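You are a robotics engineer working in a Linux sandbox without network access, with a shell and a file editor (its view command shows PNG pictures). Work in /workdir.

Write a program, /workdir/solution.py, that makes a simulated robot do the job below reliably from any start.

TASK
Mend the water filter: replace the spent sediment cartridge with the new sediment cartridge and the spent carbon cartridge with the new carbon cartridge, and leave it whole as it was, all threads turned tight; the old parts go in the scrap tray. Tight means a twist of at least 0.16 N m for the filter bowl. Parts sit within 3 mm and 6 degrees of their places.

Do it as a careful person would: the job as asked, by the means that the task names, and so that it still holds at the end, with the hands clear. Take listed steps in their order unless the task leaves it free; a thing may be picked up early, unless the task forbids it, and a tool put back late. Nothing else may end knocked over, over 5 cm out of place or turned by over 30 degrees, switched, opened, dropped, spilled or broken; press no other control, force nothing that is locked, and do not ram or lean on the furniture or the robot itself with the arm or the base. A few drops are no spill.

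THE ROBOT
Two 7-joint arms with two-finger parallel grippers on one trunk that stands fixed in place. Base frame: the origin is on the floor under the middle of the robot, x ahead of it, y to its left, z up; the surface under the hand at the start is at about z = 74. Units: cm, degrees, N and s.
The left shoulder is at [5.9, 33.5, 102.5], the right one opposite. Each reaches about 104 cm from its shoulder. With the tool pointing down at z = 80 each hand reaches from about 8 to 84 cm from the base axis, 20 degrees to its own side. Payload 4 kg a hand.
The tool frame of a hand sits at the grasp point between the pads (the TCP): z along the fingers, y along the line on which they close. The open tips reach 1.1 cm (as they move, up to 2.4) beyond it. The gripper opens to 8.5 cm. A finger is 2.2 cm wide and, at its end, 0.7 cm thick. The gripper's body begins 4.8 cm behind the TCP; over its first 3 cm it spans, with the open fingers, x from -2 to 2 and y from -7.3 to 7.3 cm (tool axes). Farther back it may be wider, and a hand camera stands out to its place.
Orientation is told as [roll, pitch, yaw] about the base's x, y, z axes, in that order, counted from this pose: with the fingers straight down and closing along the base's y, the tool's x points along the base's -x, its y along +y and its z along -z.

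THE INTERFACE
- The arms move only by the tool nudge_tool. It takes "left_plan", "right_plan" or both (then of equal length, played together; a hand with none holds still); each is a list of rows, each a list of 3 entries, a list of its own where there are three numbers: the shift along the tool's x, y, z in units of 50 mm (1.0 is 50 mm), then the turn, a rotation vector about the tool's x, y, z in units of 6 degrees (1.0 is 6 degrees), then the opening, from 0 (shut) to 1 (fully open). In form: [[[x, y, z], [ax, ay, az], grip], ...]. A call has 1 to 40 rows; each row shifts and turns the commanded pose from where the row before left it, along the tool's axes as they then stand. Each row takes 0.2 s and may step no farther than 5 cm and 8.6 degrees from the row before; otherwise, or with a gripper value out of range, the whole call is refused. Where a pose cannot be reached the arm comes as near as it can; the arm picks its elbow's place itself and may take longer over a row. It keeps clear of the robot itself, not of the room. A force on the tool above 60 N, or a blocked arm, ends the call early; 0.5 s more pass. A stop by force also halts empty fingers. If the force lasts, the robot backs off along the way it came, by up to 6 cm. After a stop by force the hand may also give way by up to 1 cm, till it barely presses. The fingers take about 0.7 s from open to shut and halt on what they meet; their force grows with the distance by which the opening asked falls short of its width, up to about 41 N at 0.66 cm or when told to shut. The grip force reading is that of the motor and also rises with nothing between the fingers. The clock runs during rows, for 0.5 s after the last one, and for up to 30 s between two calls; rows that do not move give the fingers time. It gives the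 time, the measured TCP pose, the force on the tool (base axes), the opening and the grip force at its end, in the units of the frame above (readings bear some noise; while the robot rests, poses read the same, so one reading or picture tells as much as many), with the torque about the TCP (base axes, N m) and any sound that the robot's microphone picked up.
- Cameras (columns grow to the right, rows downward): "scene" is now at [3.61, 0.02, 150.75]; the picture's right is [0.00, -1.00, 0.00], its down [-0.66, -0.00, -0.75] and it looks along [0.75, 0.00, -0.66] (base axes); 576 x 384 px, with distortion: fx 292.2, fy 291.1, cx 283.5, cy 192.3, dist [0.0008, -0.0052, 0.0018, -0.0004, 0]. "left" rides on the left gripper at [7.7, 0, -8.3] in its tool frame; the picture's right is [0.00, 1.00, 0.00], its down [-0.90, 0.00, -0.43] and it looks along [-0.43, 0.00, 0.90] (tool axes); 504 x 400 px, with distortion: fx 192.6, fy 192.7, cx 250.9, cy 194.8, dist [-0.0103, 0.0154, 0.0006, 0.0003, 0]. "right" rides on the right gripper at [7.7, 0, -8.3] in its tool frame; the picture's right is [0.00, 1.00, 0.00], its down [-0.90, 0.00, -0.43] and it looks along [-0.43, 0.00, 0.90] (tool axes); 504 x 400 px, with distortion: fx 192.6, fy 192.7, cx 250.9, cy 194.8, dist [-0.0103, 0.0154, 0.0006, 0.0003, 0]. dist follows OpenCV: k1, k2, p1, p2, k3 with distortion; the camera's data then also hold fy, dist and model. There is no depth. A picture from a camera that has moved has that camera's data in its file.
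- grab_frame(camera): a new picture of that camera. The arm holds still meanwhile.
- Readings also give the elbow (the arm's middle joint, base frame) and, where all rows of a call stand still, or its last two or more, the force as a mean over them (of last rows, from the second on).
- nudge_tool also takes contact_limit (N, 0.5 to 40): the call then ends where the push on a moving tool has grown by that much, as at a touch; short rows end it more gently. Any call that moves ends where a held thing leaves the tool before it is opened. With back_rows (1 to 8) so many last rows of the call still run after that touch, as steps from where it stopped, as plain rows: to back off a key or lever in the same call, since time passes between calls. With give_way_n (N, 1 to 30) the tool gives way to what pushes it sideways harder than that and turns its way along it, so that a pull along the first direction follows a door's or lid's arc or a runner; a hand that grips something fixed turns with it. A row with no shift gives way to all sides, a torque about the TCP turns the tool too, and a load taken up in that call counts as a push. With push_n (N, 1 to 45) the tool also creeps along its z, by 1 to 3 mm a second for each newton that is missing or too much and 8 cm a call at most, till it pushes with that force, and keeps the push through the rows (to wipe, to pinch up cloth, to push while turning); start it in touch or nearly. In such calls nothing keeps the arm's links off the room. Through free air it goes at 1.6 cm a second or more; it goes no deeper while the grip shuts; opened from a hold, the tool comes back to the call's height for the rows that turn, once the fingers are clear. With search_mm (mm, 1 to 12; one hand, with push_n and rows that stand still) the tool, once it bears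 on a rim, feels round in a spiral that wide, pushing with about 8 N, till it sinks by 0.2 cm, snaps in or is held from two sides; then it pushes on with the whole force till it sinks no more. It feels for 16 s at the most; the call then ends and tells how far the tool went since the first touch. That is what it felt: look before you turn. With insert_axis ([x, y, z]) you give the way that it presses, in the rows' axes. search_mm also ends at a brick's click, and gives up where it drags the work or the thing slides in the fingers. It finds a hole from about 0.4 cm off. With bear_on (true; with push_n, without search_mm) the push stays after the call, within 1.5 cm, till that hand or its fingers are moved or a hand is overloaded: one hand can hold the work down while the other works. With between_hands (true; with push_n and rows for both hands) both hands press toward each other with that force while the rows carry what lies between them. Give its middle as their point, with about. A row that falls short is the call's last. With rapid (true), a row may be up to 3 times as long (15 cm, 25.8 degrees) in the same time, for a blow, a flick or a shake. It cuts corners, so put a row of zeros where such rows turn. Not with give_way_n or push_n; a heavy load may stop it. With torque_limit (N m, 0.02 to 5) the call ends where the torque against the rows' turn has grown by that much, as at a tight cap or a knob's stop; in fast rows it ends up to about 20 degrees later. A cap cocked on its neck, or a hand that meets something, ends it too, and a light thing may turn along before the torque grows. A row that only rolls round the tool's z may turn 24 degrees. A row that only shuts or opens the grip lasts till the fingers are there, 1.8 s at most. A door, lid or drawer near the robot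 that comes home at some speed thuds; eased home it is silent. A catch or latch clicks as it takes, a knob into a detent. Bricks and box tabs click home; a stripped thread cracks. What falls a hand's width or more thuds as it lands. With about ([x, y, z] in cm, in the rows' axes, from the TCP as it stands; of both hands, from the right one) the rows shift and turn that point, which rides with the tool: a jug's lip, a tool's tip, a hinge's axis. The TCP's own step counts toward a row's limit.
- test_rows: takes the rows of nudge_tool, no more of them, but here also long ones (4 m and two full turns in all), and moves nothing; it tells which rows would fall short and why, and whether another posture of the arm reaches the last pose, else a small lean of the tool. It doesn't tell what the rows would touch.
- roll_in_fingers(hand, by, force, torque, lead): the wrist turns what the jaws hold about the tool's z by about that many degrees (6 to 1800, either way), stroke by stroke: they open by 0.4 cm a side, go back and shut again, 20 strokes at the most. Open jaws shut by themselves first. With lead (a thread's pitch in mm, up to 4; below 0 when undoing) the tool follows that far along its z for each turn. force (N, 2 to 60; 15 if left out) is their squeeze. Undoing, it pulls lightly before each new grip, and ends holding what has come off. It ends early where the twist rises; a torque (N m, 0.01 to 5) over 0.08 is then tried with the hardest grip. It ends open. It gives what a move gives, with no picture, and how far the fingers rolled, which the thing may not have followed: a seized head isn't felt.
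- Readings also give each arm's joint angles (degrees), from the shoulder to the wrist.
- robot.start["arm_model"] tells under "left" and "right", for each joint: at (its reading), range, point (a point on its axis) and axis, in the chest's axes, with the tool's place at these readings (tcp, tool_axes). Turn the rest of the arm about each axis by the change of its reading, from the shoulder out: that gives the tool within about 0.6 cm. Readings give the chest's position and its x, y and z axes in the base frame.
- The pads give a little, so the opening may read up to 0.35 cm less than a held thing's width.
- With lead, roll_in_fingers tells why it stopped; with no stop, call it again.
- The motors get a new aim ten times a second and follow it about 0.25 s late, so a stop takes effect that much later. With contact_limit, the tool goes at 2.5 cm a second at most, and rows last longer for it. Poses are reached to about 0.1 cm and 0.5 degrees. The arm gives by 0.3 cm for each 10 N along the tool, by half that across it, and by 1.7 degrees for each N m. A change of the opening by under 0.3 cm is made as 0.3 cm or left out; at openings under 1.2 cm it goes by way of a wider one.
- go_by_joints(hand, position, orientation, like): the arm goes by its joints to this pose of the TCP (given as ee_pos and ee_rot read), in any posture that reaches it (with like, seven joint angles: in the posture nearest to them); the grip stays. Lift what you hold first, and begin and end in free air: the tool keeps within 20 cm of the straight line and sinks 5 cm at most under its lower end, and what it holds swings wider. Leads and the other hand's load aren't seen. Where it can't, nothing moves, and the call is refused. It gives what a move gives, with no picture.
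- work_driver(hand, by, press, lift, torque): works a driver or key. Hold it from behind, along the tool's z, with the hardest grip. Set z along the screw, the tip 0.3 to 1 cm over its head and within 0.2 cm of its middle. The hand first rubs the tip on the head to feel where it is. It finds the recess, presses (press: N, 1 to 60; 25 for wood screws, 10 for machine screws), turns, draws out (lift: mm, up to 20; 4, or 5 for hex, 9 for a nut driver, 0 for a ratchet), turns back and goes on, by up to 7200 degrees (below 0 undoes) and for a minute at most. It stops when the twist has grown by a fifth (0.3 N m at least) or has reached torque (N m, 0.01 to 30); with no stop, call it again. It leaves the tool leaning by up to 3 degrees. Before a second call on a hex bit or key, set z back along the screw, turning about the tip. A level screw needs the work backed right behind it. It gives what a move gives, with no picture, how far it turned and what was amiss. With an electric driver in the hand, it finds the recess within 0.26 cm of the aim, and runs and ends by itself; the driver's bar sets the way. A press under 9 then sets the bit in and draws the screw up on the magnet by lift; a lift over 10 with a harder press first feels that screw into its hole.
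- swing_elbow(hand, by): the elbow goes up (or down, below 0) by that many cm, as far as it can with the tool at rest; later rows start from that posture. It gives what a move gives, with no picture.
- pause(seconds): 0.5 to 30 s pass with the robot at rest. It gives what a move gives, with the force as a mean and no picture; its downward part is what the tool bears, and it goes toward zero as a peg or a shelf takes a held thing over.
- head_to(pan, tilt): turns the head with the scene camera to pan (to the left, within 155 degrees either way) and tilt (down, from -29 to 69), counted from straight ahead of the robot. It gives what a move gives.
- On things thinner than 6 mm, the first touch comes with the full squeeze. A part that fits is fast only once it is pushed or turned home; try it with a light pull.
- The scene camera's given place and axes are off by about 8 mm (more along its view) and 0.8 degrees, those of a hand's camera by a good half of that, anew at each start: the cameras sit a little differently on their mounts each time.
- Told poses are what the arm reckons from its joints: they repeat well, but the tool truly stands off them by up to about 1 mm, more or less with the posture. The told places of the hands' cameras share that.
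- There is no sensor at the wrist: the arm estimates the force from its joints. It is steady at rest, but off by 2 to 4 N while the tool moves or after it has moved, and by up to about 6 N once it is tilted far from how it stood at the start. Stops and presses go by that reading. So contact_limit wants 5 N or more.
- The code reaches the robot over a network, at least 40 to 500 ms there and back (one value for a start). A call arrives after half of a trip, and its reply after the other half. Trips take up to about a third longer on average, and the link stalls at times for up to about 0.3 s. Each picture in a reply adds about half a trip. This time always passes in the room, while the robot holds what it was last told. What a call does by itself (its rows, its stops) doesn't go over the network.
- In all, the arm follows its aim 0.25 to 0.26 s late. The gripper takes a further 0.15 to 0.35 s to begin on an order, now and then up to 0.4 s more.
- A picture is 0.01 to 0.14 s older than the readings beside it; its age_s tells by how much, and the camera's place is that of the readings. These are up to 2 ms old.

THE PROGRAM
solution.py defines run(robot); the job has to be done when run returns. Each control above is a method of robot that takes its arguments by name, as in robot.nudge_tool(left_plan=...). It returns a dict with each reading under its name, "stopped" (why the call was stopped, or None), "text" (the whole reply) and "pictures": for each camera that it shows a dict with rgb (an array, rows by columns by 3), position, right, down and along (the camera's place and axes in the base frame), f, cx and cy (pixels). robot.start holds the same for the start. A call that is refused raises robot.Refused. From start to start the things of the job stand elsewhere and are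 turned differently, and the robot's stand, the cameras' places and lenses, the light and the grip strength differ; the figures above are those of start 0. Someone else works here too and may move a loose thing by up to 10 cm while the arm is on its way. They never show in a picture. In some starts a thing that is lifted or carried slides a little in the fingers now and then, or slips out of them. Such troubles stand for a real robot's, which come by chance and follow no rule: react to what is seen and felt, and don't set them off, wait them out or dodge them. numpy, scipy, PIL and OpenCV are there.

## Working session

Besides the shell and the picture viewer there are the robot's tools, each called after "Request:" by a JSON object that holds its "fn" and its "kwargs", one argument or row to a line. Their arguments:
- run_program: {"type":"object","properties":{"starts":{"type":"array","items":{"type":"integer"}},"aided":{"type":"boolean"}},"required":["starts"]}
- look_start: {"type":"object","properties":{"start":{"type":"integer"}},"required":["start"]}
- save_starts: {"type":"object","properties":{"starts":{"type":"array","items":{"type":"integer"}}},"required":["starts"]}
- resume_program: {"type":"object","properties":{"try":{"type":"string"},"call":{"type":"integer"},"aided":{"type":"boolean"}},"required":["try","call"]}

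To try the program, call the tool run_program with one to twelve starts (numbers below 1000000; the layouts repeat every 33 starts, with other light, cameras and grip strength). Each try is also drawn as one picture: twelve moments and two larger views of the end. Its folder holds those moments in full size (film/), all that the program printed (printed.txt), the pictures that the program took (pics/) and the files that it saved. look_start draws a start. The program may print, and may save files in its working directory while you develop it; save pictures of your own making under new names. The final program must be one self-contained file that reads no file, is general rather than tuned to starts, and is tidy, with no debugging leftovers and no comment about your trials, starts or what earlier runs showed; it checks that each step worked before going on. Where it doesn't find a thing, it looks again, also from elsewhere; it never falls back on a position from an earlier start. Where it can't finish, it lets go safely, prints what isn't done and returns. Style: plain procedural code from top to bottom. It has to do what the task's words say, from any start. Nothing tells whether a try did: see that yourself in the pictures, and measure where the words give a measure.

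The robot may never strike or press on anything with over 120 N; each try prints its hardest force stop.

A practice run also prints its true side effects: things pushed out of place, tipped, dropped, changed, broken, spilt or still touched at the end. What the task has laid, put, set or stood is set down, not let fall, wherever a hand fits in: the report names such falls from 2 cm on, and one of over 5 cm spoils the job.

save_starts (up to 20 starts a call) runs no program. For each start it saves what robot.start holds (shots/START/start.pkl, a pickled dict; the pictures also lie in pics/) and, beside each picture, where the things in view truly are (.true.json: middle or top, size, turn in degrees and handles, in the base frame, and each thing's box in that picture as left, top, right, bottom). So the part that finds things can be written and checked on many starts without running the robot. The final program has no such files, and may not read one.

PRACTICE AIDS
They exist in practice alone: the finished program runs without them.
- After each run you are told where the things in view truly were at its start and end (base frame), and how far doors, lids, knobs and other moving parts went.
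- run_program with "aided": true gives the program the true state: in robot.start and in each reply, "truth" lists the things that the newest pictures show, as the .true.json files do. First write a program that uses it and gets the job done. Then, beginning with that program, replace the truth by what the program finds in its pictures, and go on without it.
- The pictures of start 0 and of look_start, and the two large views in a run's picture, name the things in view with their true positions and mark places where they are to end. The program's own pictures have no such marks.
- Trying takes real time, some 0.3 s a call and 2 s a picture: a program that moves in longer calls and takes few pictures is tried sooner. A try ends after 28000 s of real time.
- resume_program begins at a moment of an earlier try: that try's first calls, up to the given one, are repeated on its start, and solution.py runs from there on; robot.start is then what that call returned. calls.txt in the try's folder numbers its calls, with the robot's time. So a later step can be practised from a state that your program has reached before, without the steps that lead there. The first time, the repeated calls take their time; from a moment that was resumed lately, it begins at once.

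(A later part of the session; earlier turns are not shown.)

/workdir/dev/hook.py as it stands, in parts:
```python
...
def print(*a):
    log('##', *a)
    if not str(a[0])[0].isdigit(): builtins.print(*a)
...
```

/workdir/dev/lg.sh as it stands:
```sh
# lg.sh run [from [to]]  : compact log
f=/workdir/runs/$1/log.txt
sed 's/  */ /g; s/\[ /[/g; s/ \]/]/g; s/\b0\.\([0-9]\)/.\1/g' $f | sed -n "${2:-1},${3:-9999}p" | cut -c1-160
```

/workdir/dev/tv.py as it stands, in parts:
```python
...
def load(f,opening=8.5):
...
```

Request:
{"fn": "run_program", "kwargs": {
  "starts": [4,28,27,18,23,5,24,26],
  "aided": true
}}

```text
start 4: the program ran to its end; ended at 293 s after 183 calls; force stops 0; side effects: none; picture: runs/018_start4/film.png
truly, at the start (base frame, cm): filter manifold middle [54.0, 3.9, 77.1], turned -84.0 degrees; new sediment cartridge middle [58.9, -31.9, 75.5], turned 129.0 degrees; new carbon cartridge middle [68.2, -29.3, 78.5], turned 147.0 degrees; filter bowl middle [53.5, 9.4, 83.5], turned -84.0 degrees; filter bowl middle [54.5, -1.5, 83.5], turned -84.0 degrees; spent sediment cartridge middle [53.5, 9.4, 82.9], turned -84.0 degrees; spent carbon cartridge middle [54.5, -1.5, 82.9], turned -84.0 degrees; scrap top [67.8, 35.3, 74.4], turned -81.0 degrees; cartridge board middle [66.1, -20.0, 74.7], turned -78.0 degrees
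truly, at the end (base frame, cm): filter manifold middle [54.0, 4.0, 77.1], turned -85.0 degrees; new sediment cartridge middle [58.9, -31.9, 75.5], turned 129.0 degrees; new carbon cartridge middle [68.2, -29.3, 78.5], turned 147.0 degrees; filter bowl middle [51.4, 53.1, 76.5], turned 59.0 degrees; filter bowl middle [54.5, -1.5, 83.5], turned -85.0 degrees; spent sediment cartridge middle [49.7, 35.8, 75.5], turned -121.0 degrees; spent carbon cartridge middle [54.5, -1.5, 82.9], turned -85.0 degrees; scrap top [69.3, 35.6, 74.4], turned -76.0 degrees; scrap tray middle [69.3, 35.6, 75.7], turned -76.0 degrees
    the left arm did not get through: stopped in row 9 (left hand): the held thing left the tool; the commanded pose is now the measured one
    the sediment bowl slipped out of the fingers
    the left arm did not get through: stopped in row 37 (left hand): the arm was blocked (forearm on something outside); the commanded pose is now the measured one
    the left arm did not get through: stopped in row 8 (left hand): the arm was blocked; the commanded pose is now the measured one
    the left arm did not get through: stopped in row 8 (left hand): the arm was blocked; the commanded pose is now the measured one
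    the left arm did not get through: stopped in row 8 (left hand): the arm was blocked; the commanded pose is now the measured one
    the left arm did not get through: stopped in row 8 (left hand): the arm was blocked; the commanded pose is now the measured one
    the left arm did not get through: stopped in row 8 (left hand): the arm was blocked; the commanded pose is now the measured one
Not done: the spent sediment cartridge is not in the scrap tray
Not done: the new sediment cartridge is not in its socket
Not done: the sediment bowl is not screwed on tight
Not done: the spent carbon cartridge is not in the scrap tray
Not done: the new carbon cartridge is not in its socket
end 292.8 cpu 25

start 28: the program ran to its end; ended at 796 s after 442 calls; force stops 0; side effects: none; picture: runs/018_start28/film.png
truly, at the start (base frame, cm): filter manifold middle [55.0, -6.7, 77.1], turned -77.0 degrees; new sediment cartridge middle [55.5, -20.4, 77.4], turned 172.0 degrees; new carbon cartridge middle [67.4, -36.5, 75.5], turned 99.0 degrees; filter bowl middle [53.8, -1.3, 83.5], turned -77.0 degrees; filter bowl middle [56.2, -12.1, 83.5], turned -77.0 degrees; spent sediment cartridge middle [53.8, -1.3, 82.9], turned -77.0 degrees; spent carbon cartridge middle [56.2, -12.1, 82.9], turned -77.0 degrees; scrap top [68.7, 24.1, 74.4], turned -114.0 degrees; cartridge board middle [56.7, -31.6, 74.7], turned -81.0 degrees; scrap tray middle [68.7, 24.1, 75.7], turned -114.0 degrees
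truly, at the end (base frame, cm): 
end 795.5 cpu 32

start 27: the program ran to its end; ended at 1129 s after 661 calls; force stops 0; side effects: pressed on arch frame with the arm or base; picture: runs/018_start27/film.png
truly, at the start (base frame, cm): filter manifold middle [53.8, -9.6, 77.1], turned -91.0 degrees; new sediment cartridge middle [67.8, -36.4, 75.5], turned 92.0 degrees; new carbon cartridge middle [61.6, -42.8, 79.3], turned 173.0 degrees; filter bowl middle [53.9, -4.1, 83.5], turned -91.0 degrees; filter bowl middle [53.7, -15.1, 83.5], turned -91.0 degrees; spent sediment cartridge middle [53.9, -4.1, 82.9], turned -91.0 degrees; spent carbon cartridge middle [53.7, -15.1, 82.9], turned -91.0 degrees; scrap top [62.0, 17.0, 74.4], turned -90.0 degrees; cartridge board middle [58.0, -36.0, 74.7], turned -90.0 degrees; scrap tray middle [62.0, 17.0, 75.7], turned -90.0 degrees; water filter leaflet middle [81.8, -8.5, 87.3], turned -89.0 degrees
truly, at the end (base frame, cm): filter manifold middle [53.9, -9.6, 77.1], turned -91.0 degrees; new sediment cartridge middle [54.0, -4.1, 82.9], turned 24.0 degrees; new carbon cartridge middle [53.8, -15.1, 82.9], turned -134.0 degrees; filter bowl middle [54.0, -4.1, 83.5], turned 91.0 degrees; filter bowl middle [53.8, -15.1, 83.5], turned 88.0 degrees; spent sediment cartridge middle [65.3, 16.0, 75.9], turned 169.0 degrees; spent carbon cartridge middle [59.8, 16.2, 75.9], turned -15.0 degrees; scrap top [62.0, 17.0, 74.4], turned -90.0 degrees; cartridge board middle [58.0, -36.0, 74.7], turned -90.0 degrees
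    something is under the spent sediment
    something is under the spent sediment
    something is under the spent sediment
    something is under the spent sediment
    the right arm finds no way to [ 42. -32.  92.]
    the right arm finds no way to [ 42. -32.  92.]
    the right arm finds no way to [ 42. -32.  92.]
    the left arm did not get through: stopped in row 23 (left hand): the arm was blocked (forearm on something outside); the commanded pose is now the measured one
    the left arm did not get through: stopped in row 7 (left hand): the arm was blocked; the commanded pose is now the measured one
    the left arm did not get through: stopped in row 8 (left hand): the arm was blocked; the commanded pose is now the measured one
    the left arm did not get through: stopped in row 8 (left hand): the arm was blocked (forearm on something outside); the commanded pose is now the measured one
end 1129.0 cpu 47

start 18: the program ran to its end; ended at 931 s after 479 calls; force stops 0; side effects: none; picture: runs/018_start18/film.png
truly, at the start (base frame, cm): filter manifold middle [65.4, -8.6, 77.1], turned -127.0 degrees; new sediment cartridge middle [70.0, -44.8, 78.5], turned -25.0 degrees; new carbon cartridge middle [83.3, -40.0, 75.5], turned -84.0 degrees; filter bowl middle [68.7, -4.2, 83.5], turned -127.0 degrees; filter bowl middle [62.1, -13.0, 83.5], turned -127.0 degrees; spent sediment cartridge middle [68.7, -4.2, 82.9], turned -127.0 degrees; spent carbon cartridge middle [62.1, -13.0, 82.9], turned -127.0 degrees; scrap top [77.0, 17.0, 74.4], turned -90.0 degrees; scrap tray middle [77.0, 17.0, 75.7], turned -90.0 degrees; cartridge board middle [74.0, -34.6, 74.7], turned -87.0 degrees
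truly, at the end (base frame, cm): filter manifold middle [65.3, -8.5, 77.1], turned -127.0 degrees; new sediment cartridge middle [68.6, -4.1, 82.9], turned -93.0 degrees; new carbon cartridge middle [62.0, -12.9, 82.9], turned 24.0 degrees; filter bowl middle [68.5, -4.1, 83.5], turned -97.0 degrees; filter bowl middle [62.0, -13.0, 83.5], turned 41.0 degrees; spent sediment cartridge middle [79.8, 17.1, 75.9], turned 11.0 degrees; spent carbon cartridge middle [74.4, 16.9, 75.9], turned 0.0 degrees; scrap top [77.0, 17.0, 74.4], turned -90.0 degrees
end 930.3 cpu 33

start 23: the program ran to its end; ended at 1128 s after 586 calls; force stops 0; side effects: none; picture: runs/018_start23/film.png
truly, at the start (base frame, cm): filter manifold middle [67.8, 15.4, 77.1], turned -41.0 degrees; new sediment cartridge middle [76.9, -10.0, 79.3], turned 93.0 degrees; new carbon cartridge middle [66.8, -28.4, 75.5], turned 169.0 degrees; filter bowl middle [63.7, 19.1, 83.5], turned -41.0 degrees; filter bowl middle [72.0, 11.8, 83.5], turned -41.0 degrees; spent sediment cartridge middle [63.7, 19.1, 82.9], turned -41.0 degrees; spent carbon cartridge middle [72.0, 11.8, 82.9], turned -41.0 degrees; scrap top [76.8, 38.1, 74.4], turned -83.0 degrees; cartridge board middle [72.4, -15.3, 74.7], turned -99.0 degrees
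truly, at the end (base frame, cm): filter manifold middle [68.0, 15.5, 77.1], turned -42.0 degrees; new sediment cartridge middle [63.9, 19.1, 82.9], turned 120.0 degrees; new carbon cartridge middle [72.1, 11.8, 82.9], turned -58.0 degrees; filter bowl middle [63.9, 19.1, 83.5], turned 128.0 degrees; filter bowl middle [72.1, 11.8, 83.5], turned 90.0 degrees; spent sediment cartridge middle [79.6, 39.4, 75.9], turned 27.0 degrees; spent carbon cartridge middle [75.7, 37.3, 75.9], turned 37.0 degrees; scrap top [76.8, 38.1, 74.4], turned -83.0 degrees
    no hand can take the new sediment
    something is under the spent carbon
    something is under the spent carbon
    something is under the spent carbon
    something is under the spent carbon
    something is under the spent carbon
    something is under the spent carbon
end 1127.1 cpu 41

start 5: the program ran to its end; ended at 830 s after 459 calls; force stops 0; side effects: none; picture: runs/018_start5/film.png
truly, at the start (base frame, cm): filter manifold middle [63.9, -2.0, 77.1], turned -71.0 degrees; new sediment cartridge middle [79.9, -6.7, 75.5], turned -73.0 degrees; new carbon cartridge middle [62.3, -23.7, 75.5], turned 97.0 degrees; filter bowl middle [62.1, 3.2, 83.5], turned -71.0 degrees; filter bowl middle [65.6, -7.2, 83.5], turned -71.0 degrees; spent sediment cartridge middle [62.1, 3.2, 82.9], turned -71.0 degrees; spent carbon cartridge middle [65.6, -7.2, 82.9], turned -71.0 degrees; scrap top [78.3, 30.1, 74.4], turned -106.0 degrees
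truly, at the end (base frame, cm): filter manifold middle [63.8, -2.0, 77.1], turned -71.0 degrees; new sediment cartridge middle [62.1, 3.1, 82.9], turned 63.0 degrees; new carbon cartridge middle [65.7, -7.3, 82.9], turned -83.0 degrees; filter bowl middle [62.1, 3.2, 83.5], turned 72.0 degrees; filter bowl middle [65.6, -7.2, 83.5], turned 3.0 degrees; spent sediment cartridge middle [80.8, 28.6, 75.9], turned 150.0 degrees; spent carbon cartridge middle [75.4, 30.8, 75.9], turned 164.0 degrees; scrap top [78.3, 30.1, 74.4], turned -106.0 degrees
    the manifold is not where it was
    the manifold is not where it was
end 830.2 cpu 34

start 24: the program ran to its end; ended at 199 s after 157 calls; force stops 0; side effects: none; picture: runs/018_start24/film.png
truly, at the start (base frame, cm): filter manifold middle [48.4, -9.5, 77.1], turned -127.0 degrees; new sediment cartridge middle [48.2, -35.4, 75.5], turned -76.0 degrees; new carbon cartridge middle [69.1, -28.2, 75.5], turned 96.0 degrees; filter bowl middle [51.7, -5.1, 83.5], turned -127.0 degrees; filter bowl middle [45.0, -13.9, 83.5], turned -127.0 degrees; spent sediment cartridge middle [51.7, -5.1, 82.9], turned -127.0 degrees; spent carbon cartridge middle [45.0, -13.9, 82.9], turned -127.0 degrees; scrap top [62.6, 17.6, 74.4], turned -98.0 degrees; scrap tray middle [62.6, 17.6, 75.7], turned -98.0 degrees; cartridge board middle [58.0, -36.0, 74.7], turned -89.0 degrees
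truly, at the end (base frame, cm): filter manifold middle [48.4, -9.5, 77.1], turned -127.0 degrees; new sediment cartridge middle [48.3, -35.4, 75.5], turned -76.0 degrees; new carbon cartridge middle [69.1, -28.2, 75.5], turned 96.0 degrees; filter bowl middle [50.0, -35.0, 81.8], turned 130.0 degrees; filter bowl middle [45.1, -13.9, 83.5], turned -127.0 degrees; spent sediment cartridge middle [51.7, -5.1, 82.9], turned -127.0 degrees; spent carbon cartridge middle [45.1, -13.9, 82.9], turned -127.0 degrees; scrap top [62.6, 17.6, 74.4], turned -98.0 degrees; cartridge board middle [58.0, -36.0, 74.7], turned -89.0 degrees
    the right arm finds no way to [44. 13. 95.]
    the right arm finds no way to [44. 11. 95.]
    the right arm finds no way to [44. 11. 95.]
    the right arm finds no way to [44. 11. 95.]
    the right arm finds no way to [44. 13. 95.]
    the right arm finds no way to [44. 11. 95.]
    the right arm finds no way to [44. 11. 95.]
    the right arm finds no way to [44. 11. 95.]
Not done: the spent sediment cartridge is not in the scrap tray
Not done: the new sediment cartridge is not in its socket
Not done: the sediment bowl is not screwed on tight
Not done: the spent carbon cartridge is not in the scrap tray
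Not done: the new carbon cartridge is not in its socket
end 199.0 cpu 21

start 26: the program ran to its end; ended at 899 s after 490 calls; force stops 0; side effects: none; picture: runs/018_start26/film.png
truly, at the start (base frame, cm): filter manifold middle [59.4, -8.6, 77.1], turned -106.0 degrees; new sediment cartridge middle [56.3, -25.9, 79.3], turned -130.0 degrees; new carbon cartridge middle [68.5, -39.2, 75.5], turned 84.0 degrees; filter bowl middle [60.9, -3.3, 83.5], turned -106.0 degrees; filter bowl middle [57.9, -13.9, 83.5], turned -106.0 degrees; spent sediment cartridge middle [60.9, -3.3, 82.9], turned -106.0 degrees; spent carbon cartridge middle [57.9, -13.9, 82.9], turned -106.0 degrees; scrap top [63.0, 25.7, 74.4], turned -69.0 degrees; cartridge board middle [59.4, -31.1, 74.7], turned -97.0 degrees; scrap tray middle [63.0, 25.7, 75.7], turned -69.0 degrees; water filter leaflet middle [83.6, -12.9, 87.3], turned -91.0 degrees
truly, at the end (base frame, cm): 
    the sediment bowl slipped out of the fingers
end 898.9 cpu 40
```

```bash
cd /workdir/dev && sh lg.sh 018_start4 | grep -v '^\[[0-9|]*\] v[0-9]* s ' | tail -70
```

```text
[26|40] v7 r SEARCH manifold .45 [54.36 3.63 74.] err [.36 -.27 0.] tilt 0/0
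[26|40] v7 r manifold .93 n437 d[-.45 .4 0.] err [-.09 .13 0.] tilt 0/0
[30|47] ## 47 s: look at the tray
[36|57] v11 l SEARCH tray .76 [67.93 35.25 74.] err [.13 -.05 0.] tilt 0/None
[36|57] ## 57 s: look at the new sediment
[44|68] v13 r SEARCH new sediment .98 [58.82 -31.81 75.67] err [-.08 .09 .17] tilt 89/90
[44|68] ## 68 s: look at the new carbon
[50|75] v15 r SEARCH new carbon .99 [68.12 -29.23 78.63] err [-.08 .07 .13] tilt 0/0
[50|75] ## 75 s: unscrew the sediment bowl
[50|75] plan left c0.0 slant-0 lean0 y0 o6.4 r11 [53.37 9.5 84.7] post[55. 54. 71. 0.]
[55|82] v16 l manifold .92 n136 d[.13 -.09 0.] err [.04 .04 0.] tilt 0/0
[60|87] v17 l manifold .94 n127 d[-.04 .03 0.] err [0. .08 0.] tilt 0/0
[61|90] at [.06 -.02 -.05] [17.9, 42.2, -14.3, 84.9, 11.9, 54.2, 61.8]
[69|106] borne -.03 [818, 1090]
[77|124] borne .04 [542, 1090]
[85|143] borne .02 [262, 1090]
[93|162] borne .01 [-18, 1090]
[100|175] ## 175 s: put the sediment bowl down (table)
[101|175] v18 HAND .86 was [.03 -0. 6.05] 0 now [.06 .01 5.9] 1 true [.02 .08 6.08] -1
[103|178] SOUND ['heard: thud']
[103|178] stop: stopped in row 9 (left hand): the held t [49.87, 27.01, 94.88] F [.2, -1.5, .6] Tz -.01 w 3.19 9
[103|178] ## the left arm did not get through: stopped in row 9 (left hand): the held thing left the tool; the commanded pose is now the measured one
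[105|180] ## the sediment bowl slipped out of the fingers
[109|185] ## 185 s: look at the tray
[115|194] v21 l SEARCH tray .81 [69.37 35.6 74.] err [.07 -0. 0.] tilt 0/None
[115|194] ## 194 s: look at the sediment bowl
[121|202] v23 l SEARCH sediment bowl .85 [46.85 54.56 77.16] err [.1 .05 .16] tilt 84/95
[121|202] ## 202 s: take the spent sediment cartridge
[121|202] plan left c1.2 slant45 lean45 y0 o5.4 r11 [54.17 10.32 85.5] post[62. 85. -45. -37.]
[124|209] v24 l manifold .96 n91 d[.09 -.07 0.] err [.09 -.1 0.] tilt 0/0
[127|213] v25 l manifold .97 n101 d[-.04 -.02 0.] err [.05 -.12 0.] tilt 0/0
[128|216] at [-.02 -.03 -.01] [-16.1, 69.0, -52.9, 64.6, 6.4, 77.6, -72.7]
[131|222] ## 222 s: put the spent sediment down (tray)
[132|222] v26 HAND 1.00 was [1.08 0. 2.58] 45 now [1.95 .04 3.43] 45 true [2.06 -.02 3.53] 45
[135|232] stop: stopped in row 37 (left hand): the arm w [70.06, 37.49, 92.68] F [.2, -1.9, -.5] Tz -.15 w 2.96 37
[135|232] ## the left arm did not get through: stopped in row 37 (left hand): the arm was blocked (forearm on something outside); the commanded pose is now the 
[138|234] ## 234 s: put the spent sediment down (tray)
[139|234] v28 HAND 1.00 was [1.95 .04 3.43] 45 now [1.94 .03 3.46] 45 true [1.98 .02 3.69] 43
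[141|237] stop: stopped in row 8 (left hand): the arm wa [67.71, 38.92, 92.53] F [.9, -1.6, -.9] Tz -.12 w 2.96 8
[141|237] ## the left arm did not get through: stopped in row 8 (left hand): the arm was blocked; the commanded pose is now the measured one
[144|239] ## 239 s: put the spent sediment down (tray)
[145|239] v30 HAND .95 was [1.94 .03 3.46] 45 now [1.92 .03 3.46] 45 true [1.97 .04 3.65] 43
[147|242] stop: stopped in row 8 (left hand): the arm wa [65.8, 37.82, 92.39] F [-.1, -2.4, .0] Tz -.04 w 2.96 8
[147|242] ## the left arm did not get through: stopped in row 8 (left hand): the arm was blocked; the commanded pose is now the measured one
[150|244] ## 244 s: put the spent sediment down (tray)
[151|244] v32 HAND .95 was [1.92 .03 3.46] 45 now [1.91 .01 3.47] 45 true [2.01 -.02 3.64] 43
[153|247] stop: stopped in row 8 (left hand): the arm wa [66.51, 37.76, 92.6] F [-.9, -1.0, -.1] Tz .05 w 2.96 8
[153|247] ## the left arm did not get through: stopped in row 8 (left hand): the arm was blocked; the commanded pose is now the measured one
[156|249] ## 249 s: put the spent sediment down (tray)
[157|249] v34 HAND .88 was [1.91 .01 3.47] 45 now [1.33 .03 2.89] 45 true [1.88 -.01 3.79] 39
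[159|253] stop: stopped in row 8 (left hand): the arm wa [69.62, 39.24, 91.79] F [.6, -1.1, -.5] Tz .07 w 2.96 8
[159|253] ## the left arm did not get through: stopped in row 8 (left hand): the arm was blocked; the commanded pose is now the measured one
[162|255] ## 255 s: put the spent sediment down (tray)
[163|255] v36 HAND .79 was [1.33 .03 2.89] 45 now [1.31 -.02 2.88] 45 true [1.91 -.04 3.77] 37
[165|258] stop: stopped in row 8 (left hand): the arm wa [69.82, 39.09, 91.91] F [-1.0, -.1, -.4] Tz .03 w 2.96 8
[165|258] ## the left arm did not get through: stopped in row 8 (left hand): the arm was blocked; the commanded pose is now the measured one
[166|258] v37 HAND .59 was [1.31 -.02 2.88] 45 now [1.1 .01 2.68] 45 true [1.71 .02 3.88] 33
[169|262] v38 HAND .50 was [1.1 .01 2.68] 45 now [1.1 .01 2.68] 45 true [1.7 .01 3.86] 56
[170|263] drop left c6.2 slant45 lean45 y0 o4.1 r15 [51.87 27.91 81.18] post[51. 66. 35. 44.] [62.9, 102.0, 31.9]
[171|269] stop: stopped in row 6 (left hand): the force [51.9, 27.95, 82.67] F [.1, -.2, .6] Tz .01 w 2.96 20
[173|271] stop: stopped in row 3 (left hand): the force [51.88, 27.94, 82.67] F [-.2, 1.3, 1.4] Tz -.04 w 2.96 17
[173|271] feel short 1.49
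[177|285] stop: stopped in row 5 (left hand): the force [49.96, 35.04, 82.46] F [.8, -.3, 1.4] Tz .02 w 2.96 8
[179|287] stop: stopped in row 1 (left hand): the force [50.0, 35.03, 82.45] F [-.1, -.9, .1] Tz .06 w 2.96 4
[179|287] feel short 8.45
[183|293] ## Not done: the spent sediment cartridge is not in the scrap tray
[183|293] ## Not done: the new sediment cartridge is not in its socket
[183|293] ## Not done: the sediment bowl is not screwed on tight
[183|293] ## Not done: the spent carbon cartridge is not in the scrap tray
[183|293] ## Not done: the new carbon cartridge is not in its socket
```

View /workdir/runs/018_start4/film.png

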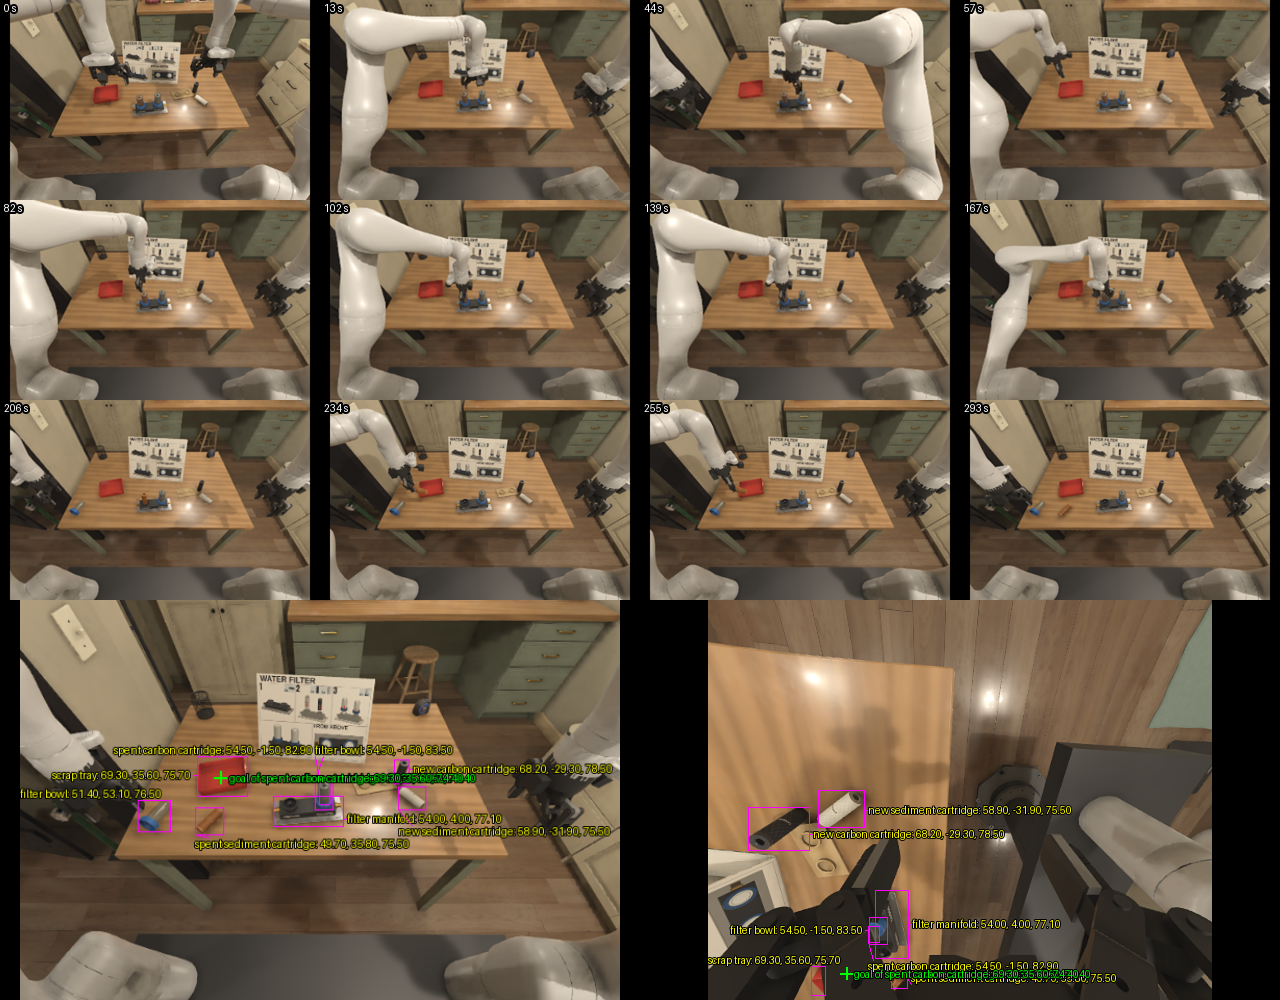

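```bash
cd /workdir/dev && sh lg.sh 018_start27 | grep -v ' v[0-9]* s ' | grep -v borne | sed -n '1,200p' | grep -n '##\|plan\|drop\|JOINTS\|test\|feel short\|blocked\|was b' | cut -c1-190 | head -90
```

```text
1:[6|7] ## 7 s: find the filter
6:[30|51] ## 51 s: look at the tray
8:[36|62] ## 62 s: look at the new sediment
10:[44|75] ## 75 s: look at the new carbon
12:[50|84] ## 84 s: unscrew the sediment bowl
13:[50|84] plan right c0.0 slant-0 lean0 y0 o6.4 r11 [53.93 -3.99 84.7] post[58. 58. -66. 0.]
17:[96|190] ## 190 s: put the sediment bowl down (table)
20:[103|197] drop right c1.2 slant2 lean2 y-0 o5.3 r15 [44.08 10.97 79.78] post[60. 57. 26. 1.] [-39.9, 87.2, -2.5]
23:[106|209] feel short .49
25:[109|212] ## 212 s: take the spent sediment cartridge
26:[109|212] plan left c1.0 slant45 lean45 y0 o5.4 r11 [52.83 -4.01 85.5] post[45. 36. 49. 85.]
30:[123|241] ## 241 s: put the spent sediment down (tray)
34:[127|249] drop left c3.7 slant45 lean45 y0 o4.1 r15 [63.96 20.08 76.99] post[53. 50. 135. -66.] [-7.1, 42.7, 83.2]
38:[132|264] feel short 1.69
39:[132|264] ## something is under the spent sediment
40:[136|269] ## 269 s: put the spent sediment down (tray)
44:[143|276] drop left c3.9 slant45 lean45 y0 o4.1 r15 [63.99 20.07 76.98] post[53. 50. 135. -66.] [-6.9, 43.1, 83.1]
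48:[148|291] feel short 1.76
49:[148|291] ## something is under the spent sediment
50:[152|296] ## 296 s: put the spent sediment down (tray)
54:[157|301] drop left c3.8 slant45 lean45 y0 o4.1 r15 [63.99 20.05 76.96] post[53. 50. 135. -66.] [-6.5, 43.3, 83.1]
59:[165|318] feel short 2.24
60:[165|318] ## something is under the spent sediment
61:[169|323] ## 323 s: put the spent sediment down (tray)
65:[174|329] drop left c4.5 slant45 lean45 y0 o4.1 r15 [63.99 20.09 76.96] post[53. 50. 135. -65.] [-6.6, 43.2, 83.1]
69:[179|343] feel short 1.78
70:[179|343] ## something is under the spent sediment
71:[183|348] ## 348 s: put the spent sediment down (tray)
75:[188|357] drop left c4.3 slant45 lean45 y0 o4.1 r15 [63.88 13.72 76.96] post[66. 81. -129. 41.] [29.3, 88.1, -114.0]
77:[189|366] feel short -.02
79:[192|370] ## 370 s: look at the sediment bowl
81:[198|380] ## 380 s: take the new sediment cartridge
82:[198|380] plan right c1.8 slant90 lean0 y-0 o5.4 r15 [66.31 -36.34 77.08] post[60. 54. -5. 0.]
86:[212|407] ## 407 s: put the new sediment down (table)
89:[216|410] drop right c2.3 slant90 lean0 y-0 o4.1 r15 [42.52 -31.6 77.03] post[37. 23. -17. 0.] [-25.4, 56.2, 46.1]
91:[217|418] feel short .02
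93:[220|422] ## 422 s: take the new sediment cartridge
94:[220|422] plan right c5.9 slant45 lean45 y-0 o5.4 r15 [41.62 -31.98 76.63] post[16. 81. 152. 151.]
95:[221|422] test: right hand would fall short: row 7, 8 (row 7: joint 4 at its end (1 is at the shoulder); short by .2 cm and 9.0 degrees; no clear
96:[222|422] test: right hand would fall short: row 6, 7, 8 (row 6: joint 4 at its end (1 is at the shoulder); short by .4 cm and 1.0 degrees; no cl
97:[223|422] test: right hand would fall short: row 31, 32, 33, 34, 35, 36, 37 (row 31: joint 4, 6, 7 at its end (1 is at the shoulder); short by .4
98:[224|422] test: right hand would fall short: row 5, 6, 7, 8 (row 5: joint 4 at its end (1 is at the shoulder); short by .3 cm and 4.0 degrees; no
99:[225|422] test: right hand would fall short: row 10, 11, 12, 13, 14 (row 10: joint 4 at its end (1 is at the shoulder); short by .6 cm and 3.0 de
100:[226|422] test: right hand would fall short: row 28, 29, 30, 31, 32, 33, 34, 35, 36, 37 (row 28: joint 4 at its end (1 is at the shoulder); short 
101:[227|422] test: right hand would fall short: row 18, 19, 20, 21, 22, 23 (row 18: joint 4 at its end (1 is at the shoulder); short by 1.0 cm and 1.
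102:[228|422] test: right hand would fall short: row 31, 32, 33, 34, 35, 36, 37 (row 31: joint 4, 7 at its end (1 is at the shoulder); short by 1.7 cm
103:[229|422] test: right hand would fall short: row 12, 13, 14, 15, 16, 17, 18, 19, 20, 21, 22, 23, 24 (row 12: joint 4 at its end (1 is at the shoul
104:[230|422] test: right hand would fall short: row 19, 20, 21, 22, 23, 24, 25, 26, 27, 28, 29, 30, 31, 32, 33, 34, 35, 36, 37 (row 19: the arm would
105:[231|422] test: right hand would fall short: row 30, 31, 32, 33, 34, 35, 36, 37 (row 30: joint 4 at its end (1 is at the shoulder); short by .8 c
106:[232|422] test: right hand would fall short: row 31, 32, 33, 34, 35, 36, 37 (row 31: the arm would meet the robot's body; short by 2.6 cm and 9.0 
107:[235|431] JOINTS right
108:[236|431] test: right hand would fall short: row 6, 7, 8 (row 6: joint 4 at its end (1 is at the shoulder); short by .7 cm and 3.0 degrees; no cl
109:[237|431] test: right hand would fall short: row 30, 31, 32, 33, 34, 35, 36, 37 (row 30: joint 4, 6 at its end (1 is at the shoulder); short by 0.
110:[238|431] test: right hand would fall short: row 7, 8 (row 7: joint 4 at its end (1 is at the shoulder); short by 4.1 cm and 9.0 degrees; no clear
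111:[239|431] test: right hand would fall short: row 31, 32, 33, 34, 35, 36, 37 (row 31: joint 6, 7 at its end (1 is at the shoulder); short by .5 cm
112:[240|431] test: right hand would fall short: row 6, 7, 8 (row 6: joint 4 at its end (1 is at the shoulder); short by 3.8 cm and 9.0 degrees; no cl
113:[241|431] test: right hand would fall short: row 27, 28, 29, 30, 31, 32, 33, 34, 35, 36, 37 (row 27: joint 4 at its end (1 is at the shoulder); sh
114:[242|431] test: right hand would fall short: row 11, 12, 13, 14 (row 11: joint 4 at its end (1 is at the shoulder); short by 1.1 cm and 2.0 degree
115:[243|431] test: right hand would fall short: row 30, 31, 32, 33, 34, 35, 36, 37 (row 30: joint 4, 7 at its end (1 is at the shoulder); short by 0.
116:[244|431] test: right hand would fall short: row 20, 21, 22, 23 (row 20: joint 4 at its end (1 is at the shoulder); short by 3.4 cm and 3.0 degree
117:[245|431] test: right hand would fall short: row 32, 33, 34, 35, 36, 37 (row 32: joint 4, 7 at its end (1 is at the shoulder); short by 2.0 cm and
118:[246|431] test: right hand would fall short: row 17, 18, 19, 20, 21, 22, 23, 24 (row 17: joint 4 at its end (1 is at the shoulder); short by .7 c
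119:[247|431] test: right hand would fall short: row 19, 20, 21, 22, 23, 24, 25, 26, 27, 28, 29, 30, 31, 32, 33, 34, 35, 36, 37 (row 19: the arm would
120:[248|431] test: right hand would fall short: row 32, 33, 34, 35, 36, 37 (row 32: joint 4 at its end (1 is at the shoulder); short by 3.1 cm and 2.
121:[249|431] test: right hand would fall short: row 32, 33, 34, 35, 36, 37 (row 32: joint 4 at its end (1 is at the shoulder); short by 3.2 cm and 8.
122:[249|431] ## the right arm finds no way to [42. -32. 92.]
123:[250|431] ## 431 s: look at the spent sediment
125:[256|445] ## 445 s: take the new sediment cartridge
126:[256|445] plan right c6.5 slant45 lean45 y-0 o5.4 r15 [41.62 -31.98 76.63] post[16. 81. 152. 151.]
127:[259|449] test: right hand would fall short: row 6, 7, 8 (row 6: joint 4 at its end (1 is at the shoulder); short by .7 cm and 3.0 degrees; no cl
128:[260|449] test: right hand would fall short: row 30, 31, 32, 33, 34, 35, 36, 37 (row 30: joint 4, 6 at its end (1 is at the shoulder); short by 0.
129:[261|449] test: right hand would fall short: row 7, 8 (row 7: joint 4 at its end (1 is at the shoulder); short by 4.1 cm and 9.0 degrees; no clear
130:[262|449] test: right hand would fall short: row 31, 32, 33, 34, 35, 36, 37 (row 31: joint 6, 7 at its end (1 is at the shoulder); short by .5 cm
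131:[263|449] test: right hand would fall short: row 6, 7, 8 (row 6: joint 4 at its end (1 is at the shoulder); short by 3.8 cm and 9.0 degrees; no cl
132:[264|449] test: right hand would fall short: row 27, 28, 29, 30, 31, 32, 33, 34, 35, 36, 37 (row 27: joint 4 at its end (1 is at the shoulder); sh
133:[265|449] test: right hand would fall short: row 11, 12, 13, 14 (row 11: joint 4 at its end (1 is at the shoulder); short by 1.1 cm and 2.0 degree
134:[266|449] test: right hand would fall short: row 30, 31, 32, 33, 34, 35, 36, 37 (row 30: joint 4, 7 at its end (1 is at the shoulder); short by 0.
135:[267|449] test: right hand would fall short: row 20, 21, 22, 23 (row 20: joint 4 at its end (1 is at the shoulder); short by 3.2 cm and 3.0 degree
136:[268|449] test: right hand would fall short: row 32, 33, 34, 35, 36, 37 (row 32: joint 4, 7 at its end (1 is at the shoulder); short by 2.0 cm and
137:[269|449] test: right hand would fall short: row 17, 18, 19, 20, 21, 22, 23, 24 (row 17: joint 4 at its end (1 is at the shoulder); short by .7 c
138:[270|449] test: right hand would fall short: row 19, 20, 21, 22, 23, 24, 25, 26, 27, 28, 29, 30, 31, 32, 33, 34, 35, 36, 37 (row 19: the arm would
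139:[271|449] test: right hand would fall short: row 32, 33, 34, 35, 36, 37 (row 32: joint 4 at its end (1 is at the shoulder); short by 3.1 cm and 2.
140:[272|449] test: right hand would fall short: row 32, 33, 34, 35, 36, 37 (row 32: joint 4 at its end (1 is at the shoulder); short by 2.9 cm and 8.
141:[273|454] JOINTS right
142:[274|454] test: right hand would fall short: row 6, 7, 8 (row 6: joint 4 at its end (1 is at the shoulder); short by .7 cm and 3.0 degrees; no cl
143:[275|454] test: right hand would fall short: row 30, 31, 32, 33, 34, 35, 36, 37 (row 30: joint 4, 6 at its end (1 is at the shoulder); short by 0.
144:[276|454] test: right hand would fall short: row 7, 8 (row 7: joint 4 at its end (1 is at the shoulder); short by 4.1 cm and 9.0 degrees; no clear
145:[277|454] test: right hand would fall short: row 31, 32, 33, 34, 35, 36, 37 (row 31: joint 6, 7 at its end (1 is at the shoulder); short by .5 cm
146:[278|454] test: right hand would fall short: row 6, 7, 8 (row 6: joint 4 at its end (1 is at the shoulder); short by 3.8 cm and 9.0 degrees; no cl
147:[279|454] test: right hand would fall short: row 27, 28, 29, 30, 31, 32, 33, 34, 35, 36, 37 (row 27: joint 4 at its end (1 is at the shoulder); sh
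```

View /workdir/runs/018_start27/film.png

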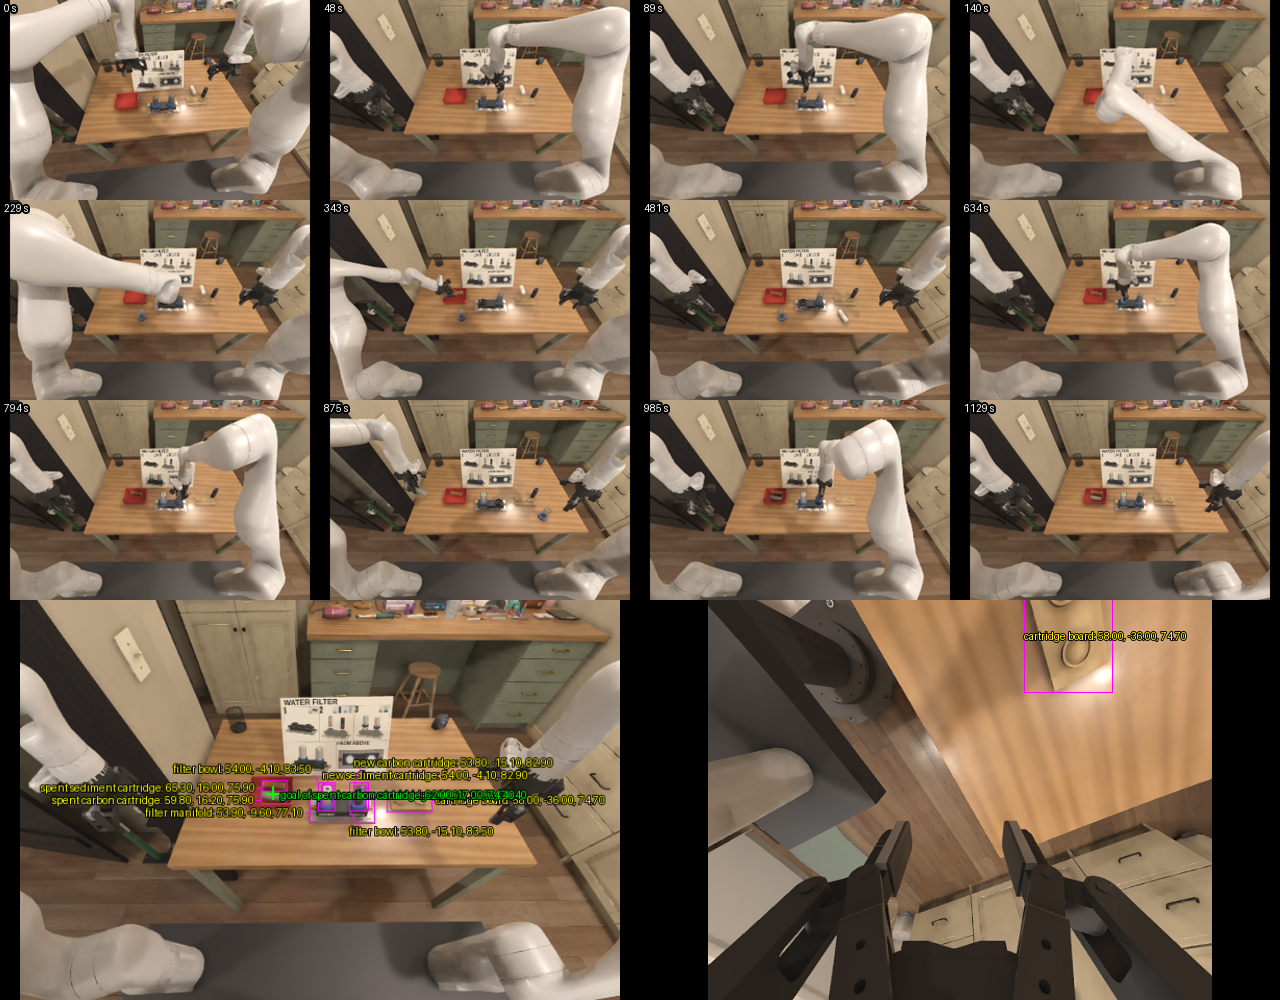

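```bash
cd /workdir/dev && cat > el.py <<'E'
import sys, pickle, glob, numpy as np
np.set_printoptions(precision=1, suppress=True, linewidth=170)
for run in sys.argv[1:]:
    L=[]
    for f in sorted(glob.glob(f'/workdir/runs/{run}/v*.pkl')):
        d=pickle.load(open(f,'rb')); r=d['readings']
        L.append((f[-7:-4], r['time_s'], r['left_elbow'], r['left_ee_pos'], r['left_joint angles'], r['right_elbow'], r['right_joint angles']))
    print(run, 'max left y', max(l[2][1] for l in L), 'min right y', min(l[5][1] for l in L))
    for l in L:
        if l[2][1]>60: print('  ', l[0], l[1], l[2], np.array(l[3]), np.array(l[4]))
E
python3 el.py 018_start4 018_start27 018_start23 018_start24 018_start5 018_start18 018_start26 018_start28 | cut -c1-150 | awk '/^018/{print;n=0;next} n<7{print;n++}'; grep -n 'blocked' /workdir/runs/018_start27/calls.txt | head -3 | cut -c1-300; head -c 600 /workdir/runs/018_start27/calls.txt
```

```text
018_start4 max left y 66.1 min right y -39.8
   022 196.7 [16.38, 61.28, 131.82] [46.5 55.2 94. ] [-67.9  46.7 -72.5  91.1  45.6  76.5  31.1]
   037 258.0 [29.58, 66.1, 113.38] [69.8 39.1 91.9] [-53.   75.9 -84.6  68.   39.3  62.8  57.2]
018_start27 max left y 53.58 min right y -59.78
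018_start23 max left y 64.2 min right y -47.61
   026 247.8 [32.7, 64.1, 112.11] [76.6 40.9 91.8] [-47.8  77.7 -84.4  58.3  42.8  60.5  51.8]
   027 263.3 [32.6, 64.2, 111.9] [76.5 41.  91.4] [-48.   78.  -84.4  58.6  43.   60.3  51.9]
018_start24 max left y 34.41 min right y -59.2
018_start5 max left y 44.4 min right y -39.1
018_start18 max left y 43.08 min right y -48.3
018_start26 max left y 56.6 min right y -60.21
018_start28 max left y 34.61 min right y -53.59
1 1.2 s head_to
2 1.5 s test_rows
3 4.8 s nudge_tool
4 5.1 s test_rows
5 7.1 s nudge_tool
6 7.3 s grab_frame
7 9.8 s test_rows
8 13.4 s nudge_tool
9 13.6 s grab_frame
10 14.0 s test_rows
11 18.2 s nudge_tool
12 18.5 s grab_frame
13 18.9 s test_rows
14 23.1 s nudge_tool
15 23.3 s grab_frame
16 27.6 s test_rows
17 31.3 s nudge_tool
18 31.6 s test_rows
19 34.3 s nudge_tool
20 34.6 s grab_frame
21 35.0 s test_rows
22 39.1 s nudge_tool
23 39.4 s grab_frame
24 39.8 s test_rows
25 44.0 s nudge_tool
26 44.2 s grab_frame
27 48.2 s test_rows
28 51.1 s nudge_tool
29 51.4 s grab_frame
30 52.0 s grab_frame
```

```bash
cd /workdir/dev && sh lg.sh 018_start27 | grep -v ' v[0-9]* s ' | grep -v 'borne\|test:' | sed -n '30,40p'; echo ...; sh lg.sh 018_start27 | grep -v ' v[0-9]* s ' | grep -v 'borne\|test:' | grep -A28 '\[2[89][0-9]|4[5-9][0-9]\] ## .* take' | tail -32 | grep '##\|plan\|drop';  sh lg.sh 018_start27 | grep -B8 -m1 'forearm'; echo; echo 24; sh lg.sh 018_start24 | grep -v ' v[0-9]* s ' | grep -v 'borne' | sed -n '12,30p'
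```

```text
[123|241] ## 241 s: put the spent sediment down (tray)
[124|241] v23 HAND 1.00 was [1.1 0. 2.62] 45 now [1.01 .04 2.57] 45 true [1.18 .07 2.57] 45
[127|249] v24 HAND .82 was [1.01 .04 2.57] 45 now [1.07 .06 2.62] 45 true [1.04 .06 2.59] 45
[127|249] v24 l tray .93 n28 d[.21 .06 0.] err [.29 -.07 0.] tilt 0/None
[127|249] drop left c3.7 slant45 lean45 y0 o4.1 r15 [63.96 20.08 76.99] post[53. 50. 135. -66.] [-7.1, 42.7, 83.2]
[128|256] stop: stopped in row 4 (left hand): the arm wa [62.76, 18.34, 80.0] F [-1.2, .3, -1.1] Tz .24 w 3.08 20
[130|260] stop: stopped in row 3 (left hand): the arm wa [62.56, 18.48, 79.03] F [-2.1, .4, -.9] Tz .25 w 3.08 17
[132|264] stop: stopped in row 2 (left hand): the arm wa [62.09, 18.42, 78.69] F [-2.3, -.5, -.8] Tz .32 w 3.08 17
[132|264] feel short 1.69
[132|264] ## something is under the spent sediment
[136|269] ## 269 s: put the spent sediment down (tray)
...
[294|468] ## 468 s: take the new sediment cartridge
[294|468] plan right c6.5 slant45 lean45 y-0 o5.4 r15 [41.62 -31.98 76.63] post[16. 81. 152. 151.]
[325|477] ## the right arm finds no way to [42. -32. 92.]
[326|477] ## 477 s: take the new sediment cartridge
[326|477] plan right c4.8 slant55 lean36 y7 o5.4 r15 [46.37 -30.43 76.79] post[58. 80. 165. -2.]
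[336|503] ## 503 s: put the new sediment down (socket)
[344|523] drop right c2.2 slant55 lean55 y-0 o4.1 r11 [52.7 -3.54 85.44] post[46. 56. -35. -78.] [64.7, 55.5, 54.5]
[351|536] ## 536 s: take the sediment bowl
[351|536] plan left c0.0 slant-0 lean1 y0 o6.7 r15 [43.96 10.81 80.09] post[45. 37. 60. -1.]
[365|563] ## 563 s: put the sediment bowl down (socket)
[370|567] drop left c0.2 slant-0 lean0 y0 o5.3 r10 [54.06 -4.19 85.62] post[63. 66. 37. -0.] [22.0, 81.3, 25.2]
[496|833] ## 833 s: take the spent carbon cartridge
[496|833] plan left c1.6 slant45 lean45 y0 o5.4 r11 [52.65 -14.88 85.5] post[52. 36. 65. 75.]
[501|846] v72 l manifold 1.00 n40 d[.04 -.17 0.] err [-.04 -.09 0.] tilt 0/0
[504|850] v73 l manifold .93 n72 d[.1 -.13 0.] err [.03 -.06 0.] tilt 0/0
[506|855] at [.07 -.01 0.] [46.2, 50.4, -24.9, 91.1, 89.2, 51.2, 60.7]
[509|860] ## 860 s: put the spent carbon down (tray)
[510|860] v74 HAND .82 was [1.13 -0. 2.57] 45 now [1.05 0. 2.51] 45 true [1.06 -0. 2.62] 45
[512|866] stop: stopped in row 23 (left hand): the arm w [59.59, 18.29, 92.7] F [-1.1, .6, -2.5] Tz .27 w 3.08 23
[512|866] ## the left arm did not get through: stopped in row 23 (left hand): the arm was blocked (forearm on something outside); the commanded pose is now the 

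24
[50|75] ## 75 s: unscrew the sediment bowl
[50|75] plan right c0.0 slant-0 lean0 y0 o6.4 r11 [51.84 -5.16 84.7] post[55. 54. 99. -0.]
[53|78] v16 r manifold .97 n147 d[-.01 -.02 0.] err [.1 -.06 0.] tilt 0/0
[56|81] v17 r manifold .97 n145 d[-0. .04 0.] err [.1 -.02 0.] tilt 0/0
[57|85] at [.05 .02 -.05] [175.4, -62.9, 107.3, 85.2, 60.9, 77.0, -140.5]
[88|159] ## 159 s: put the sediment bowl down (table)
[89|159] v18 HAND .82 was [-.05 -0. 6.] -0 now [-.02 -.07 5.82] 0 true [-.03 -.05 6.13] 0
[90|159] test: right hand would fall short: row 1, 2, 3, 4, 5, 6, 7 (row 1: joint 1 at its end (1 is at the shoulder); short by 3.6 cm and 7.0 de
[93|169] JOINTS right
[94|169] test: right hand would fall short: row 17, 18, 19, 20, 21, 22, 23, 24, 25, 26 (row 17: joint 1 at its end (1 is at the shoulder); short 
[95|169] test: right hand would fall short: row 17, 18, 19, 20, 21, 22, 23, 24, 25, 26 (row 17: joint 1 at its end (1 is at the shoulder); short 
[95|169] ## the right arm finds no way to [44. 13. 95.]
[96|169] ## 169 s: put the sediment bowl down (table)
[97|169] v20 HAND .86 was [-.02 -.07 5.82] 0 now [.07 .03 5.9] 1 true [-.06 -.01 6.1] 0
[98|169] test: right hand would fall short: row 8, 9, 10, 11, 12 (row 8: joint 1 at its end (1 is at the shoulder); short by 2.5 cm and 2.0 degre
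[99|169] test: right hand would fall short: row 8, 9, 10, 11, 12 (row 8: joint 1 at its end (1 is at the shoulder); short by 2.8 cm and 3.0 degre
[100|171] JOINTS right
[101|171] test: right hand would fall short: row 8, 9, 10, 11, 12 (row 8: joint 1 at its end (1 is at the shoulder); short by 2.3 cm and 2.0 degre
[102|171] test: right hand would fall short: row 8, 9, 10, 11, 12 (row 8: joint 1 at its end (1 is at the shoulder); short by 2.8 cm and 3.0 degre
```

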